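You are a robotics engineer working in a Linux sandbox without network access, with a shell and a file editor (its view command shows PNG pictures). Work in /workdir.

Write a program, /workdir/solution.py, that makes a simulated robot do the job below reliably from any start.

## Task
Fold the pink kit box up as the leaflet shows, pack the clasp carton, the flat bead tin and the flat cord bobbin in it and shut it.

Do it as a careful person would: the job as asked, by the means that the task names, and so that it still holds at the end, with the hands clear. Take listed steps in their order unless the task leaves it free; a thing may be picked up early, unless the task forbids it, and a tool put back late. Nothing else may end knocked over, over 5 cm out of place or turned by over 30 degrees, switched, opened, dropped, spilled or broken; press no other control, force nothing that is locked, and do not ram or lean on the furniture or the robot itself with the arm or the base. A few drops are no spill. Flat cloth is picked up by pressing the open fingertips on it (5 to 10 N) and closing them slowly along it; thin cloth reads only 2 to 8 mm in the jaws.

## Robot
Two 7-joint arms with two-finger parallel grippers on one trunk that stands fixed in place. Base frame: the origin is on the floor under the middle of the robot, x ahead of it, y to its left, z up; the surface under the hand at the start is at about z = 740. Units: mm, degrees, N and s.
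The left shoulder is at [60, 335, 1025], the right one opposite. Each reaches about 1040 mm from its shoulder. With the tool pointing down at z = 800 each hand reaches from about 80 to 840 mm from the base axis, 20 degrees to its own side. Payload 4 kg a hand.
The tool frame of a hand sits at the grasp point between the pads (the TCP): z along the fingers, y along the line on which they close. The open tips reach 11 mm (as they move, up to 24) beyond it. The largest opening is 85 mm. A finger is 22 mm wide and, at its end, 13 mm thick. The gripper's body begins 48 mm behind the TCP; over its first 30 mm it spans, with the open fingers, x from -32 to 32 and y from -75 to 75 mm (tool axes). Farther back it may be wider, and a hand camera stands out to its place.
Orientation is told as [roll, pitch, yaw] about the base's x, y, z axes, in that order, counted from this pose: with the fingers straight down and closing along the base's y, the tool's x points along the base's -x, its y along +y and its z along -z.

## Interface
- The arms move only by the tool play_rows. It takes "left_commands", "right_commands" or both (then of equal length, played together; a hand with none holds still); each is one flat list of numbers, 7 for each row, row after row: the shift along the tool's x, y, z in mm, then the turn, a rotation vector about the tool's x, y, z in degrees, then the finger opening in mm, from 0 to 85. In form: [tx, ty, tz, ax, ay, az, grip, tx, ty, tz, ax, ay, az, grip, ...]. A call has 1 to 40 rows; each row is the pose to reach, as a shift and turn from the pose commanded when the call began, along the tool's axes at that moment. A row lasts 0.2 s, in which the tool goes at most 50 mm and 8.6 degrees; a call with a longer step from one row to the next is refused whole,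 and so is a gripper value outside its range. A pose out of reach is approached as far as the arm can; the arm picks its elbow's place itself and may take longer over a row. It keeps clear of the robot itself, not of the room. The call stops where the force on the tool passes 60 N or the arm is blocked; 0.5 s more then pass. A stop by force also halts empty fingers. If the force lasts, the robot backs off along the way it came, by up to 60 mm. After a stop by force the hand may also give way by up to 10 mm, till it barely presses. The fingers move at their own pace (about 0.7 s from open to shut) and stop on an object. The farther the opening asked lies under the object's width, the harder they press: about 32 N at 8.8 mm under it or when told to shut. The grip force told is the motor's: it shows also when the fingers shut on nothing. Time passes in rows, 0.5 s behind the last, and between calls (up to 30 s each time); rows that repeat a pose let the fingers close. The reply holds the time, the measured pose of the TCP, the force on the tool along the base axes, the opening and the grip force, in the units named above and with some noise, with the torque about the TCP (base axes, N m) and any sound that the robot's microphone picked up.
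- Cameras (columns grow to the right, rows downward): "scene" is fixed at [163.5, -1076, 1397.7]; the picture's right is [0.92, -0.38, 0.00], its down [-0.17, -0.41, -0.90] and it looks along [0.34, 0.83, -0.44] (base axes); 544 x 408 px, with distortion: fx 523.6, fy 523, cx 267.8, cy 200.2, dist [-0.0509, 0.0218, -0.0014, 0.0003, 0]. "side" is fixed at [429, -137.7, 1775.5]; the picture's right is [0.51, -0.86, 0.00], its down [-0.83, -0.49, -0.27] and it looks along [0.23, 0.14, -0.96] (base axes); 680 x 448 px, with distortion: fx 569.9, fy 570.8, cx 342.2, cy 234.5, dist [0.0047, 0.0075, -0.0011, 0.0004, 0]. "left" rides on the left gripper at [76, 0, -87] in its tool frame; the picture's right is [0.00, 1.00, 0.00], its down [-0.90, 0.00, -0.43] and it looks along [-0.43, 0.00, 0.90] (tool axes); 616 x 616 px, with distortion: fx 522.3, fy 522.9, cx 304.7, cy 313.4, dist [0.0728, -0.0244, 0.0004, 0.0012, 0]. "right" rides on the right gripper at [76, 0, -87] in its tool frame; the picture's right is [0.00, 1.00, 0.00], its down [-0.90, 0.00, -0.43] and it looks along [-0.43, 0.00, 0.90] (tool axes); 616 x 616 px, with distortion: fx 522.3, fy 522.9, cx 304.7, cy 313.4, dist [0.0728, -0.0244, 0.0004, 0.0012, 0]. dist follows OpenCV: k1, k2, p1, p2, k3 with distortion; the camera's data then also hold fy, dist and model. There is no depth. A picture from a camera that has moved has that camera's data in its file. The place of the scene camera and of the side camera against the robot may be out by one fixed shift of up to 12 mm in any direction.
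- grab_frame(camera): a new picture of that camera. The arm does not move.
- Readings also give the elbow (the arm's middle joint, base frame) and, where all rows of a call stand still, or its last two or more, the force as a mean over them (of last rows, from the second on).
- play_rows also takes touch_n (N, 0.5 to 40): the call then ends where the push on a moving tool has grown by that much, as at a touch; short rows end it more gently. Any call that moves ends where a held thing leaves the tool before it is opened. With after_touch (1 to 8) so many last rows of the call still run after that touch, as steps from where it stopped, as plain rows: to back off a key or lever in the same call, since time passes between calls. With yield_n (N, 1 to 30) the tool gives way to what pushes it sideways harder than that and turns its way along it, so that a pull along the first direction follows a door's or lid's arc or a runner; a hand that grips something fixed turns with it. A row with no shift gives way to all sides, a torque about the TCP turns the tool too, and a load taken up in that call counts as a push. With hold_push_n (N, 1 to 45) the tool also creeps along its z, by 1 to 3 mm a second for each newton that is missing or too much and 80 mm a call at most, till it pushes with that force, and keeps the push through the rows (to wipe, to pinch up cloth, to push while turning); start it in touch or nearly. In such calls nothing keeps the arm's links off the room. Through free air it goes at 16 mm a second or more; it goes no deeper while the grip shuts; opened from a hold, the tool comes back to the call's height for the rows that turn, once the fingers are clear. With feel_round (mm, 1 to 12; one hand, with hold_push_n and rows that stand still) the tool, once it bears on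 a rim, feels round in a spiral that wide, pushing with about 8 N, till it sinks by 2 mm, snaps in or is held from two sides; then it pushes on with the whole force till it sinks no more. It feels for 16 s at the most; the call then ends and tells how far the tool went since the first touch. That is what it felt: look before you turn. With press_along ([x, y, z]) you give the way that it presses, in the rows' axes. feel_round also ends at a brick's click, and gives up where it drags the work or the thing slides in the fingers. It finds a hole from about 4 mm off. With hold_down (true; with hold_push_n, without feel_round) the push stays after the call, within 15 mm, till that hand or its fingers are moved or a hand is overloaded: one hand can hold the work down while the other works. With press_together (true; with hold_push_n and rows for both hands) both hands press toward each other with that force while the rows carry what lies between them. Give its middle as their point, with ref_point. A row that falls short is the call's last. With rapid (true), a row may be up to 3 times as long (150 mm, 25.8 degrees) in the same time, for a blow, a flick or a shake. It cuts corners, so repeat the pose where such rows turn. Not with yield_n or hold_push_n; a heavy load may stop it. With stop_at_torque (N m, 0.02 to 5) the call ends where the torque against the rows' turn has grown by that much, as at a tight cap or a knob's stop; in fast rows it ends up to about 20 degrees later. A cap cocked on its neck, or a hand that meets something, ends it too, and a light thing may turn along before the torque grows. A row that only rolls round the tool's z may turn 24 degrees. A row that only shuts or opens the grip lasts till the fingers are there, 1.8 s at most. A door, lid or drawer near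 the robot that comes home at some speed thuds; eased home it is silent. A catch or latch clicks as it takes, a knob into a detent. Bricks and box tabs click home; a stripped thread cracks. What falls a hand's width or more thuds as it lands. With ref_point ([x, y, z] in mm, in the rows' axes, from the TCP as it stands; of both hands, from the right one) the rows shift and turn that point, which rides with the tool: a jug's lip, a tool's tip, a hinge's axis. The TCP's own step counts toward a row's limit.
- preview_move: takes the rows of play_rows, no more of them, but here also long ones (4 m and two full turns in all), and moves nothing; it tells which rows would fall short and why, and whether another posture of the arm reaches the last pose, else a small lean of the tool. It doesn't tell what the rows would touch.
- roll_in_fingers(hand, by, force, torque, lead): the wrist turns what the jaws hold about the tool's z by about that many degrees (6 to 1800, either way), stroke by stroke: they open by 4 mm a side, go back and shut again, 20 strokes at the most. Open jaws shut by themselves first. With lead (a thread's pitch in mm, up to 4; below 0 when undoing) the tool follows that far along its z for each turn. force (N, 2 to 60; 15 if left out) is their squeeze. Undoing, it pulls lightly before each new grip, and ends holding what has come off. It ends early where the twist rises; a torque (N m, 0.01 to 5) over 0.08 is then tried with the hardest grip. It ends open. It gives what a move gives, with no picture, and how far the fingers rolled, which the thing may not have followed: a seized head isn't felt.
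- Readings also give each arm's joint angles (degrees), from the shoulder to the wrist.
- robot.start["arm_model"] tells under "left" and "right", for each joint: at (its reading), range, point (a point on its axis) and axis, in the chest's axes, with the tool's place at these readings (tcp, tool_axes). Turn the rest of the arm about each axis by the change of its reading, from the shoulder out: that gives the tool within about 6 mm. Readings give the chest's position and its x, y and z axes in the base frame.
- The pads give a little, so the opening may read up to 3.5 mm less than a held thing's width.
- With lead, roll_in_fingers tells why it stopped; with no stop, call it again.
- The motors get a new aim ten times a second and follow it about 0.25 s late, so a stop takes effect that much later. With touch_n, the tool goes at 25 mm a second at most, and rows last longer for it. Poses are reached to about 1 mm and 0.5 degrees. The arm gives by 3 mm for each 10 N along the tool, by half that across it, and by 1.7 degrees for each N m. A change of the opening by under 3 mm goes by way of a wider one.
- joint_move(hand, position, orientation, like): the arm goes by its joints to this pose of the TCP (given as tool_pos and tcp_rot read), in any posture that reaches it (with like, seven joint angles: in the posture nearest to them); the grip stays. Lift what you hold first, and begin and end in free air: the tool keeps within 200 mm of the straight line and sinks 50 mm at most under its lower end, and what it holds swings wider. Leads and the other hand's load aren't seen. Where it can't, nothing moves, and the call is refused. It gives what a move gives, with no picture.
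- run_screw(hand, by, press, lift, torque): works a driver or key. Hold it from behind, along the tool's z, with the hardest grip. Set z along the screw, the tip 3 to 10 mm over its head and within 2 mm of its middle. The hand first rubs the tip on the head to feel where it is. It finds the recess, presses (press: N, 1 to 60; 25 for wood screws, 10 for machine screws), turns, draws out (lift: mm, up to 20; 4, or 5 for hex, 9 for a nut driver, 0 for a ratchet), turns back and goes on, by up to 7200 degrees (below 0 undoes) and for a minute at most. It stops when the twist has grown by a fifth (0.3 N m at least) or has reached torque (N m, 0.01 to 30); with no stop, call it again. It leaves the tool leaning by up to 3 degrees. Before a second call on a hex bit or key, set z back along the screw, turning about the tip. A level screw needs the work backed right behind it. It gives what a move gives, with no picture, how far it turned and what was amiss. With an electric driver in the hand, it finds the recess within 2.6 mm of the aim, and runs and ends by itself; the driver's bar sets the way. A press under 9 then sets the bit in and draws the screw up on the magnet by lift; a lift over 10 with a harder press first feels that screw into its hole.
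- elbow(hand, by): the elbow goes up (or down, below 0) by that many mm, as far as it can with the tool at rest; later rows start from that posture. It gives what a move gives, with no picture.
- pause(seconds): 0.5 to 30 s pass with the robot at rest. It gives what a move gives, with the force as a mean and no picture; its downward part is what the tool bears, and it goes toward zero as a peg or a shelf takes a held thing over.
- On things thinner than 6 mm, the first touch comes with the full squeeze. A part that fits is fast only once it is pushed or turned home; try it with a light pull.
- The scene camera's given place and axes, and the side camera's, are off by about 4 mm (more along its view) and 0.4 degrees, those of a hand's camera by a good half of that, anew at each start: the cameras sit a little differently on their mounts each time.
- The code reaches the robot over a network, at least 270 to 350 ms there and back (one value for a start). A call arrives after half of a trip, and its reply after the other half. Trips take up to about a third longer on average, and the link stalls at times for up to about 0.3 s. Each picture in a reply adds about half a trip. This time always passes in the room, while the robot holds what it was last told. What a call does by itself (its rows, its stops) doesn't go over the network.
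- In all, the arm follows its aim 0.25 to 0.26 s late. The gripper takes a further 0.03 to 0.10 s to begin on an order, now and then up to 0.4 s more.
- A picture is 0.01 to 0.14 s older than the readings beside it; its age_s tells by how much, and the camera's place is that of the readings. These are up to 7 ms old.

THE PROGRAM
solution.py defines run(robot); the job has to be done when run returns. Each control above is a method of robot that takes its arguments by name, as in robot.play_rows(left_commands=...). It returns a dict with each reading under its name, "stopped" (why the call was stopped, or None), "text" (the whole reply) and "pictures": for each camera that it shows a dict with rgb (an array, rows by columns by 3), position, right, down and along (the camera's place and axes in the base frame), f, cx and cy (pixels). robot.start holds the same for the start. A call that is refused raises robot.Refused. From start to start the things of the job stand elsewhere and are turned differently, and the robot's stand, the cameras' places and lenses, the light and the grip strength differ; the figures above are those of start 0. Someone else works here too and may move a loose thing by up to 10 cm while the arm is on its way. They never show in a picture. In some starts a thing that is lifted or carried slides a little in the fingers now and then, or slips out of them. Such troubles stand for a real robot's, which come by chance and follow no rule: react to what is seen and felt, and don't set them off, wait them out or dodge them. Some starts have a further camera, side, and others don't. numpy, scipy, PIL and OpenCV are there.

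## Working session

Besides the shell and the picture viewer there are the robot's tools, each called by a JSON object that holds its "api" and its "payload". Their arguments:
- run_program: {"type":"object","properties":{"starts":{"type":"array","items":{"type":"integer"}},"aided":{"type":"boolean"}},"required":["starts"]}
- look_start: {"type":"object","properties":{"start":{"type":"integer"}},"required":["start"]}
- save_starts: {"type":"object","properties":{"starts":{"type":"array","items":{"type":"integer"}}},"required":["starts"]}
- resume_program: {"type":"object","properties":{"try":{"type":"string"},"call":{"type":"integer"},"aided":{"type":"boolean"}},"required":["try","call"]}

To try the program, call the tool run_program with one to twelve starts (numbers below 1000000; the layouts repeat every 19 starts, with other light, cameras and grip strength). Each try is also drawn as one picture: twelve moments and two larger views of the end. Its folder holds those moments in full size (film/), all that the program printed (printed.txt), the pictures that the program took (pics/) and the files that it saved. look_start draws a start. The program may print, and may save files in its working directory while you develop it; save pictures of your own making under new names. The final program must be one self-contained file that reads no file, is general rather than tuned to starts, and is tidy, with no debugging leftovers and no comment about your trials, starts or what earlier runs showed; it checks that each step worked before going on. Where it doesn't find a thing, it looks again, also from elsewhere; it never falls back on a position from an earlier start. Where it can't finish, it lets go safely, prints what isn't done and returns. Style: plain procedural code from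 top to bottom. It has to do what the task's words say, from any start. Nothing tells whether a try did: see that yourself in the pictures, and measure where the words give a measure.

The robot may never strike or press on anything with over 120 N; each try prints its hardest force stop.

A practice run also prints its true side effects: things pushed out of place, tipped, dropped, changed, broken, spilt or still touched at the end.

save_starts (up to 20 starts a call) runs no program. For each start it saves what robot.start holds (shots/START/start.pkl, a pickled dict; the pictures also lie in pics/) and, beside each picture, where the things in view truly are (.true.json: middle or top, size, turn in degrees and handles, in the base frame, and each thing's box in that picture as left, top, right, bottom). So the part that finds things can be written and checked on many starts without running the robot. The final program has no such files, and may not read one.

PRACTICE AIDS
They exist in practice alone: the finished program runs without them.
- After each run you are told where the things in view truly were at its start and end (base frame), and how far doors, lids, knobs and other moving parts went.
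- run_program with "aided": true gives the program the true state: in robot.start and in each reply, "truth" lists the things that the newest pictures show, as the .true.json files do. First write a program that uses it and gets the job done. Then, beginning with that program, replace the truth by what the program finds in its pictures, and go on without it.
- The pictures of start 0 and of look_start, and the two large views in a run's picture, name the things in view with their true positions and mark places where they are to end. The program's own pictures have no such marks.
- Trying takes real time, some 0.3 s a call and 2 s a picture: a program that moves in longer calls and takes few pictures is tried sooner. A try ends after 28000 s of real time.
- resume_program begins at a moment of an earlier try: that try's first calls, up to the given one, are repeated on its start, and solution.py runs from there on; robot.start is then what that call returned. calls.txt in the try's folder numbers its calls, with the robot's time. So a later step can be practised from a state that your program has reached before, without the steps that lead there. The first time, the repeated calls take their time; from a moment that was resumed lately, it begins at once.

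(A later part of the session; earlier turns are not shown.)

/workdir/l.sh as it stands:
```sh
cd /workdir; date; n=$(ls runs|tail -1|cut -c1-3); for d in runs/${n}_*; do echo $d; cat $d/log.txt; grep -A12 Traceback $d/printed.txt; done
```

```bash
sh /workdir/l.sh
```

```text
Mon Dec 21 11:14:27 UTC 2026
runs/026_start18
before #2 t17 | l [107.3 231.9   3.9] F[0 0 0] | r [-0.1 36.2  3.3] F[1 1 3] g85.1 |  box [0 0 1] 0 t0
raised #3 t18 | l [106.7 231.3   3.7] F[ 0 -1  0] | r [ 0.4 35.4 16.5] F[0 0 0] g85.1 |  box [0 0 1] 0 t0
raised #4 t19 | l [106.8 231.3   3.6] F[0 0 1] | r [ 0.2 35.3 30.7] F[-1 -1  0] g85.1 |  box [0 0 1] 0 t0
held #6 t23 | l [106.8 231.    4. ] F[0 0 0] | r [  1.6 -15.2   5.7] F[ 3 -4 25] g85.3 |  box [0 0 1] 0 t0
lift1 #7 t30 | l [108.4 176.9 111.4] F[3 7 4] | r [  1.2 -15.5   5.6] F[ 2 -4 25] g85.3 | bw=35 llw=9 lid=15 box [ 0 -1  1] 0 t0
under #8 t36 | l [ 71.3 250.   10. ] F[3 1 3] | bw=10 box [ 0 -1  1] 0 t0
105 #9 t42 | l [ 64.8  13.  190.9] F[0 1 0] | bw=101 lid=8 box [0 0 1] 0 t0
flap #14 t56 | l [ 67.7 233.9  66.4] F[ 0  1 -1] | r [170.8   1.8   4. ] F[-2 -3 34] g85.6 |  box [0 0 2] 0 t0
   J l [-20  77 -51  69 -16  40 106] el [ 440  478 1122] r [  2  42  -2 112 -28  29 -68] el [ 341 -324 1336]
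pressed #16 t68 | l [ 0.6 13.1 32.5] F[ 1  1 11] | r [170.9   1.8   4. ] F[-2 -3 34] g85.6 | bw=148 lbe=-28 lid=2 rbe=-28 box [0 0 1] 0 t0
B done #18 t74 | l [219.1  59.6 198.9] F[ 0 -1  0] | r [170.9   1.8   3.9] F[-1 -5 32] g85.6 | bw=85 lbe=-11 rbe=-11 box [0 1 2] 0 t0
F 45 #19 t81 | l [ -66.6 -121.    28.7] F[  2 -11   0] | r [171.3   3.5   3.7] F[ 0  0 32] g86.0 | bw=84 fw=15 rbe=-11 riw=4 row=-4 rwt=3 box [ 2 13 16] -2 t3
F 90 #20 t84 | l [-67.8 -65.6  53.3] F[ 1 -1  0] | r [171.1   3.4   3.3] F[-1 -1 34] g86.5 | bw=84 fw=8 rbe=-11 box [ 1 13  2] -2 t0
F pressed #21 t87 | l [-67.7 -12.8  23.5] F[0 0 0] | bw=84 fw=8 lbe=-10 rbe=-10 box [ 1 13  2] -2 t0
F rest #22 t94 | l [ -68.3 -100.    47.9] F[ 0  0 -1] | bw=84 fw=8 rbe=-10 box [ 1 13  2] -2 t0
F pressed #23 t97 | l [-67.5 -11.5  23.9] F[0 0 0] | bw=84 fw=8 lbe=-10 rbe=-10 box [ 1 13  2] -2 t0
F rest #24 t121 | l [ -68.3 -100.2   46.4] F[ 0  0 -1] | bw=84 fw=8 rbe=-10 box [ 1 12  2] -2 t0
F done #26 t122 | l [ -30.7 -130.4   98.3] F[-1  0  0] | r [171.1   2.9   3.6] F[-1 -3 34] g85.6 | bw=84 fw=8 rbe=-10 box [ 1 12  2] -2 t0
ear 1 #30 t132 | l [110.9 -52.1  14.9] F[ 0 -1  1] g44.9 | fw=4 lbe=-10 rbe=-10 box [ 7 15  2] -4 t0
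ear 3 #31 t136 | l [ 70.3 -53.9  38.2] F[1 0 0] g44.9 | fw=6 lbe=-10 rbe=-10 box [ 7 15  2] -4 t0
ear 4 #32 t141 | l [ 62.8 -52.   38.6] F[0 0 0] g12.4 | fw=6 lbe=-10 rbe=-10 box [ 7 15  2] -4 t0
ear done #33 t144 | l [190.5 -59.2  60.2] F[0 0 1] g45.1 | bw=84 rbe=-10 box [ 7 15  1] -4 t0
ear 1 #36 t150 | l [111.1  52.7  15.8] F[1 1 0] g45.1 | bw=92 lbe=66 rbe=-10 box [0 0 2] 1 t0
ear 3 #37 t154 | l [70.5 54.8 38.2] F[0 0 0] g45.5 | bw=81 lbe=130 rbe=-10 box [-1  0  1] 1 t0
ear 4 #38 t158 | l [63.6 53.  38. ] F[ 1  0 -1] g13.1 | bw=84 lbe=161 rbe=-10 box [-1  0  2] 1 t0
ear done #39 t161 | l [190.4  58.8  60.1] F[-1  0  0] g45.7 | lbe=91 rbe=-10 box [-1  0  1] 1 t0
    !! stopped in row 8 (right hand): the force on the tool passed its limit at 60 N (the readings are from after the stop); the commanded pose is now the measured one
    !! stopped in row 10 (left hand): the held thing left the tool; the commanded pose is now the measured one
ear 1 #47 t180 | r [111.3 -51.8  15.1] F[0 0 1] g45.3 | fw=6 lbe=91 box [-19  27   1] 4 t0
ear 3 #48 t183 | r [ 70.7 -53.3  38.4] F[0 0 0] g45.3 | fw=6 lbe=91 box [-19  27   1] 4 t0
ear 4 #49 t187 | r [ 62.3 -51.6  38.6] F[0 0 1] g12.5 | fw=6 lbe=91 box [-19  27   1] 4 t0
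ear done #50 t190 | r [191.5 -59.4  59.6] F[0 0 0] g45.5 | bw=77 lbe=91 box [-19  27   1] 4 t0
ear 1 #53 t197 | r [111.8  50.8  15.6] F[0 0 0] g45.5 | bw=77 lbe=91 rbe=-7 box [-12 -22   1] -14 t0
ear 3 #54 t201 | r [70.7 53.7 38.1] F[-1 -1  0] g45.5 | bw=80 lbe=91 rbe=-8 box [-40 -27   1] -12 t0
ear 4 #55 t205 | r [62.7 53.  38.4] F[0 0 2] g12.1 | bw=77 lbe=91 rbe=-12 box [-45 -25   2] -10 t0
ear done #56 t208 | r [190.8  60.6  59.5] F[0 0 0] g45.7 | bw=77 fw=6 lbe=91 rbe=-7 box [-45 -28   1] -11 t0
ears done #58 t216 | l [252.    2.1 152.9] F[-2  0  1] | r [250.4   0.1 150.3] F[0 0 0] | lbe=91 rbe=-7 box [-45 -28   1] -11 t0
```

```bash
cd /workdir; ls dev runs | head -80; cat b.sh l.sh
```

```text
dev:
core.py
dbg.py
e1.py
e2.py
e3.py
e4.py
e5.py
e6.py
e7.py
kin.py
lib.py
mont.py
rect.py
steps.py

runs:
002_start0
003_start13
004_start13
005_start13
006_start13
007_start13
008_start13
009_start13
010_start13
011_start13
012_start13
013_start13
014_start13
015_start13
016_start13
017_start13
017_start18
018_start13
018_start18
019_start13
020_start13
021_start13
022_start13
023_start13
024_start18
025_start18
026_start18
cd /workdir; cat dev/core.py dev/dbg.py dev/steps.py dev/$1.py > solution.py; python3 -c "import ast;ast.parse(open('solution.py').read())"; date
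cd /workdir; date; n=$(ls runs|tail -1|cut -c1-3); for d in runs/${n}_*; do echo $d; cat $d/log.txt; grep -A12 Traceback $d/printed.txt; done
```

```bash
cd /workdir; cat dev/core.py; echo ------; cat dev/dbg.py; echo -----; cat dev/steps.py; echo -----; cat dev/e6.py
```

```text
import re

import numpy as np
import cv2
from scipy.spatial.transform import Rotation

HANDS = ('left', 'right')
OTHER = {'left': 'right', 'right': 'left'}
SIDE = {'left': -1, 'right': 1}
DOWN = np.diag([-1.0, 1.0, -1.0])
S = {}


def sin(a):
    return np.sin(np.radians(a))


def cos(a):
    return np.cos(np.radians(a))


def turn(vector):
    return Rotation.from_rotvec(np.asarray(vector, float), degrees=True).as_matrix()


def tip_length(grip):
    return float(np.interp(grip, [0, 15, 30, 45, 60, 72, 85], [23.9, 24.2, 23.7, 22.1, 19.4, 16.2, 11.1]))


def P(u, v, w, lean_u=0, lean_v=0, cam=270, grip=0, rows=1):
    return [u, v, w, lean_u, lean_v, cam, grip, rows]


def to_base(hand, q):
    s = SIDE[hand]
    axes = S['axes'] @ turn([-q[4], s * q[3], 0]) @ turn([0, 0, 270 + s * (q[5] - 90)]) @ DOWN
    return S['origin'] + S['axes'] @ [s * q[0], q[1], q[2]] - axes[:, 2] * tip_length(q[6]), axes


def from_base(hand, place, axes, grip, cam_near):
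    s = SIDE[hand]
    local = S['axes'].T @ axes
    up = -local[:, 2]
    flat = np.hypot(up[0], up[1])
    lean = up[:2] / max(flat, 1e-9) * np.degrees(np.arctan2(flat, up[2]))
    x = turn([lean[1], -lean[0], 0]) @ local[:, 0]
    cam = np.degrees(np.arctan2(x[1], s * x[0]))
    tip = S['axes'].T @ (place + axes[:, 2] * tip_length(grip) - S['origin'])
    return np.array([s * tip[0], tip[1], tip[2], s * lean[0], lean[1], cam_near + (cam - cam_near + 180) % 360 - 180, grip])


def measured(hand):
    r = S['reply']
    return np.array(r[hand + '_tool_pos'], float), Rotation.from_euler('xyz', r[hand + '_tcp_rot'], degrees=True).as_matrix() @ DOWN


def where(hand):
    return from_base(hand, *measured(hand), S['reply'][hand + '_grip_width'], S['pose', hand][5])


def force(hand):
    return S['axes'].T @ S['reply'][hand + '_ft_force'] * [SIDE[hand], 1, 1]


def set_frame(centre, yaw):
    S['axes'] = turn([0, 0, yaw])
    S['origin'] = np.array([centre[0], centre[1], S['table']])
    S['yaw'] = yaw
    for hand in HANDS:
        q = S['pose', hand]
        S['pose', hand] = from_base(hand, *S['aim', hand], q[6], q[5])


def begin(robot):
    S.update(robot=robot, reply=robot.start, table=740.0)
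    for hand in HANDS:
        S['aim', hand] = measured(hand)
        wrist = robot.start[hand + '_joint angles'][6]
        S['pose', hand] = np.array([0, 0, 0, 0, 0, 135 + wrist, np.clip(robot.start[hand + '_grip_width'], 0, 85)], float)
    set_frame([500, 0], -90)


def expand(hand, path, step, angle):
    q = S['pose', hand]
    out = []
    for point in path:
        if np.isscalar(point):
            out += [q] * point
            continue
        goal = np.array(point[:7], float)
        n = point[7] if len(point) > 7 else 1
        while True:
            part = [q + (goal - q) * i / n for i in range(n + 1)]
            poses = [to_base(hand, x) for x in part]
            far = max(np.linalg.norm(a[0] - b[0]) / step for a, b in zip(poses, poses[1:]))
            wide = max(np.degrees(np.arccos(np.clip((np.sum(a[1] * b[1]) - 1) / 2, -1, 1))) / angle for a, b in zip(poses, poses[1:]))
            if max(far, wide) <= 1:
                break
            n = max(n + 1, int(n * max(far, wide)))
        out += part[1:]
        q = goal
    return out


def move(paths, step=45, angle=8.4, **options):
    rows = {hand: expand(hand, path, step, angle) for hand, path in paths.items()}
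    count = max(len(x) for x in rows.values())
    for hand in rows:
        rows[hand] += [rows[hand][-1]] * (count - len(rows[hand]))
    first = 0
    while first < count:
        commands = {}
        for hand in rows:
            place0, axes0 = S['aim', hand]
            flat = []
            for q in rows[hand][first:first + 40]:
                place, axes = to_base(hand, q)
                flat += [*(axes0.T @ (place - place0)), *Rotation.from_matrix(axes0.T @ axes).as_rotvec(degrees=True), q[6]]
            commands[hand + '_commands'] = [round(float(x), 3) for x in flat]
        r = S['reply'] = S['robot'].play_rows(**commands, **options)
        note(r)
        short = bool(r['stopped']) or 'out of reach' in r['text']
        last = min(first + 40, count) - 1
        row = re.search(r'stopped in row (\d+)', r['text'])
        if row:
            last = min(last, first + int(row.group(1)) - 1)
        for hand in rows:
            q = S['pose', hand] = rows[hand][last]
            S['aim', hand] = to_base(hand, q)
            if short or 'hold_push_n' in options:
                S['aim', hand] = measured(hand)
                S['pose', hand] = from_base(hand, *measured(hand), q[6], q[5])
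        if short and 'left the tool' in r['text'] and not S.get('carrying'):
            rest = {hand: [list(q) for q in rows[hand][last:]] for hand in rows}
            return move(rest, step, angle, **options)
        if short:
            return False
        first += 40
    return True


def hold_down(hand, newton=25):
    down = S['aim', hand][1].T @ [0, 0, -1]
    move({hand: [7]}, hold_push_n=newton, hold_down=True, press_along=[float(x) for x in down])


def raised(hand, height):
    q = S['pose', hand].copy()
    q[2] += height
    return list(q)
------

np.set_printoptions(precision=1, suppress=True, linewidth=200)
_LOG = open('log.txt', 'w')
T = {'truth': {}, 'now': [], 'calls': 0}
def print(*a):
    _LOG.write(' '.join(str(x) for x in a) + '\n'); _LOG.flush()
def note(r):
    T['calls'] += 1
    if r.get('truth'):
        for x in r['truth']: T['truth'][x['name']] = x
        T['now'] = r['truth']
    for l in r.get('text', '').split('\n'):
        if any(k in l for k in ('reach', 'leant', 'sound', 'heard', 'click', 'clear', 'stopped')) and 'as much as was asked' not in l: print('    !!', l[:200])
    return r
def grab(c): return note(S['robot'].grab_frame(camera=c))['pictures'][c]
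def true_frame():
    b = T['truth']['pink kit box']; set_frame(b['centre'], b['yaw'])
def ang(n): return T['truth']['pink kit box ' + n]['now']
def inv(p): return S['axes'].T @ (np.asarray(p, float) - S['origin'])
def angles():
    ab = lambda n: ''.join(w[0] for w in n[13:].split()) if n[13:] != 'lid' else 'lid'
    s = ' '.join(f"{ab(x['name'])}={x['now']:.0f}" for x in sorted(T['now'], key=lambda x: x['name']) if 'now' in x and abs(x['now']) > 1.5)
    b = [x for x in T['now'] if x['name'] == 'pink kit box']
    return s + (f" box {inv(b[0]['centre']).round().astype(int)} {b[0]['yaw']-S['yaw']:.0f} t{b[0]['tilt']}" if b else '')
def st(tag='', *hands):
    r = S['reply']
    print(tag, f"#{T['calls']} t{r['time']:.0f}", *[f"| {h[0]} {where(h)[:3]} F{force(h).round().astype(int)}" + (f" g{r[h+'_grip_width']}" if r[h+'_grip_width']>0.5 else '') for h in hands or HANDS], '|', angles())
def joints(): print('   J', *[f"{h[0]} {np.array(S['reply'][h+'_joint angles']).round().astype(int)} el {np.array(S['reply'][h+'_elbow']).round().astype(int)}" for h in HANDS])
def dbegin(robot, **grips):
    begin(robot); note(robot.start); T['calls'] = 0; grab('side'); true_frame()
    for h, g in grips.items(): S['pose', h][6] = g
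-----


def hold_base(hand, v, lean, newton=25):
    move({hand: [P(0, v, 50, 0, lean, 270, 85), P(0, v, 9, 0, lean, 270, 85), 1]})
    hold_down(hand, newton)


def hold_flap(hand):
    move({hand: [P(172, 0, 90, 15, 0, 0, 80), P(172, 0, 9, 15, 0, 0, 80), 1]})
    hold_down(hand, 35)


def wing_edge(angle, push, height=-1.0, rows=1):
    slant = np.degrees(np.arctan(0.376 * cos(angle)))
    r = 160 - push * 1.07
    return P(102 + 11 * sin(slant), 54 + 11 * cos(slant) + r * cos(angle), r * sin(angle) + height, 0, 0, 270 - slant, rows=rows)


def under_lid(angle, u=66):
    w = 1.5 + 195 * sin(angle) - 21 * cos(min(angle, 90)) + 8 * sin(max(angle - 90, 0))
    return P(u, 54 + 195 * cos(angle) + 9 * sin(angle), max(11, w), 60, -6 * max(cos(angle), 0), 180)


def on_back(angle, r=58, u=0, lean=0):
    return P(u, 61.5 + r * cos(angle) + 1.5 * sin(angle), 1.5 + r * sin(angle) - 1.5 * cos(angle) + 11 * sin(lean), lean, 0, 180)


def raise_back(hand):
    other = OTHER[hand]
    move({hand: [P(250, 0, 80, 10, 0, 260), wing_edge(0, -7, 60), wing_edge(0, -7, 5)]})
    st('before')
    move({other: [raised(other, 15)]})
    st('raised')
    move({other: [raised(other, 15), 1]})
    st('raised')
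    true_frame()
    hold_base(other, -15, -20)
    st('held')
    move({hand: [wing_edge(0, -7, rows=2), 1, wing_edge(0, 5, rows=4), 1] + [wing_edge(a, 5) for a in range(2, 47, 2)]})
    st('lift1')
    move({hand: [wing_edge(a, 5) for a in (38, 30, 22)] + [wing_edge(16, -10), P(120, 256, 45, 20, -6, 200), under_lid(0, 110), 1, under_lid(0, 70), 1]}, step=20)
    st('under', hand)
    assert ang('back wall') > 6
    move({hand: [under_lid(a) for a in range(5, 106, 5)]})
    st('105', hand)
    move({hand: [under_lid(a) for a in range(96, 25, -10)]})
    move({other: [raised(other, 15), P(60, -30, 100, 0, -20, 270, 85)]})
    hold_flap(other)
    grab('side'); true_frame(); st('flap'); joints()
    slide = [on_back(128, 160, 40, 30), on_back(128, 120, 20, 10), on_back(128)]
    move({hand: [under_lid(a) for a in range(30, 131, 10)] + slide + [on_back(a) for a in range(135, 156, 4)] + [25]})
    st('pressed')
    move({hand: [on_back(140), on_back(125), on_back(120, 120, 20, 10), on_back(115, 160, 40, 30)] + [under_lid(a) for a in range(110, 60, -10)] + [under_lid(70, 130), P(220, 60, 200, 30, 0, 200)]})
    grab('side'); st('B done')


def front_edge(angle, push, drop=0, height=-1.0, rows=1, u=-68):
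    r = 68.3 - push
    if angle > 90:
        r, drop = r - drop, 0
    return P(u, -65 - r * cos(angle) - 1.5 * sin(angle), max(r * sin(angle) - drop, 0) + height + 3 * sin(max(angle - 90, 0)), 0.15 * max(angle - 40, 0), 0, 270, rows=rows)


def break_front(hand):
    move({hand: [P(150, -130, 150), front_edge(0, -7, height=40, u=30), front_edge(0, -7, height=5, u=30)], OTHER[hand]: [P(120, 60, 150, 0, 0, 270, 85)]})
    hold_base(OTHER[hand], 38, 6, 40)
    st('F held')
    move({hand: [front_edge(0, -7, rows=2, u=30), 1, front_edge(0, 8, rows=4, u=30)] + [front_edge(a, 8, u=30) for a in range(3, 43, 3)]})
    st('F lift1')
    move({hand: [front_edge(30, 4, u=30), front_edge(20, -8, u=30), P(150, -150, 60)]})
    st('F down')


def raise_front(hand):
    true_frame()
    move({hand: [P(150, -130, 150), front_edge(0, -6, height=40), front_edge(0, -6, height=2), 1] + [front_edge(a, 3, 14, 2) for a in range(5, 46, 5)]})
    st('F 45')
    move({hand: [front_edge(a, 0, 14, 2) for a in range(50, 91, 5)]})
    st('F 90')
    for wait in (3, 20):
        move({hand: [front_edge(a, 0, 12, 2) for a in range(95, 159, 7)] + [1]})
        S['robot'].pause(seconds=wait)
        st('F pressed', hand)
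        move({hand: [front_edge(a, 0, 12, 2) for a in range(150, 59, -15)] + [3]})
        st('F rest', hand)
    move({hand: [P(-30, -130, 100), 1]})
    grab('side'); st('F done')


def at_ear(end, a, b, w, lean, grip, rows=1):
    return P(90 + a, end * (57 - b + grip / 2), w, lean, 0, 180, grip, rows)


def fold_ear(hand, end):
    grab('side'); true_frame()
    move({hand: [at_ear(end, 120, -34, 70, 50, 45), at_ear(end, 70, -34, 25, 58, 45), at_ear(end, 40, -34, 16, 58, 45)]})
    move({hand: [at_ear(end, 42, -4, 16, 58, 45, 4), at_ear(end, 38, 16, 16, 58, 45, 3), at_ear(end, 20, 28, 16, 58, 45, 3)]})
    st('ear 1', hand)
    move({hand: [at_ear(end, 45, 2, 24, 62, 45, 2), at_ear(end, 48, 2, 39, 74, 45), at_ear(end, 24, 24, 39, 74, 45, 3), at_ear(end, 5, 27, 39, 74, 45, 2), at_ear(end, -20, 25, 39, 74, 45, 3), 1]})
    st('ear 3', hand)
    move({hand: [at_ear(end, -28, 11, 39, 74, 13, 4), 12]})
    st('ear 4', hand)
    move({hand: [at_ear(end, -20, 25, 39, 74, 45, 3), at_ear(end, 20, 27, 39, 74, 45, 3), at_ear(end, 100, 20, 60, 60, 45), 1]})
    st('ear done', hand)
-----


def run(robot):
    dbegin(robot)
    break_front('left')
    raise_back('left')
    raise_front('left')
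    move({'left': [P(200, -130, 120, 20, 0, 220, 45)]})
    fold_ear('left', -1)
    fold_ear('left', 1)
    move({'left': [P(250, 0, 120, 15, 0, 90, 80)], 'right': [raised('right', 40), P(250, -60, 120, 30, 0, 150, 45)]})
    grab('side'); true_frame()
    hold_flap('left')
    fold_ear('right', -1)
    fold_ear('right', 1)
    move({'right': [P(250, 0, 150)], 'left': [raised('left', 40), P(250, 0, 150)]})
    grab('side'); st('ears done')
    grab('scene')
```

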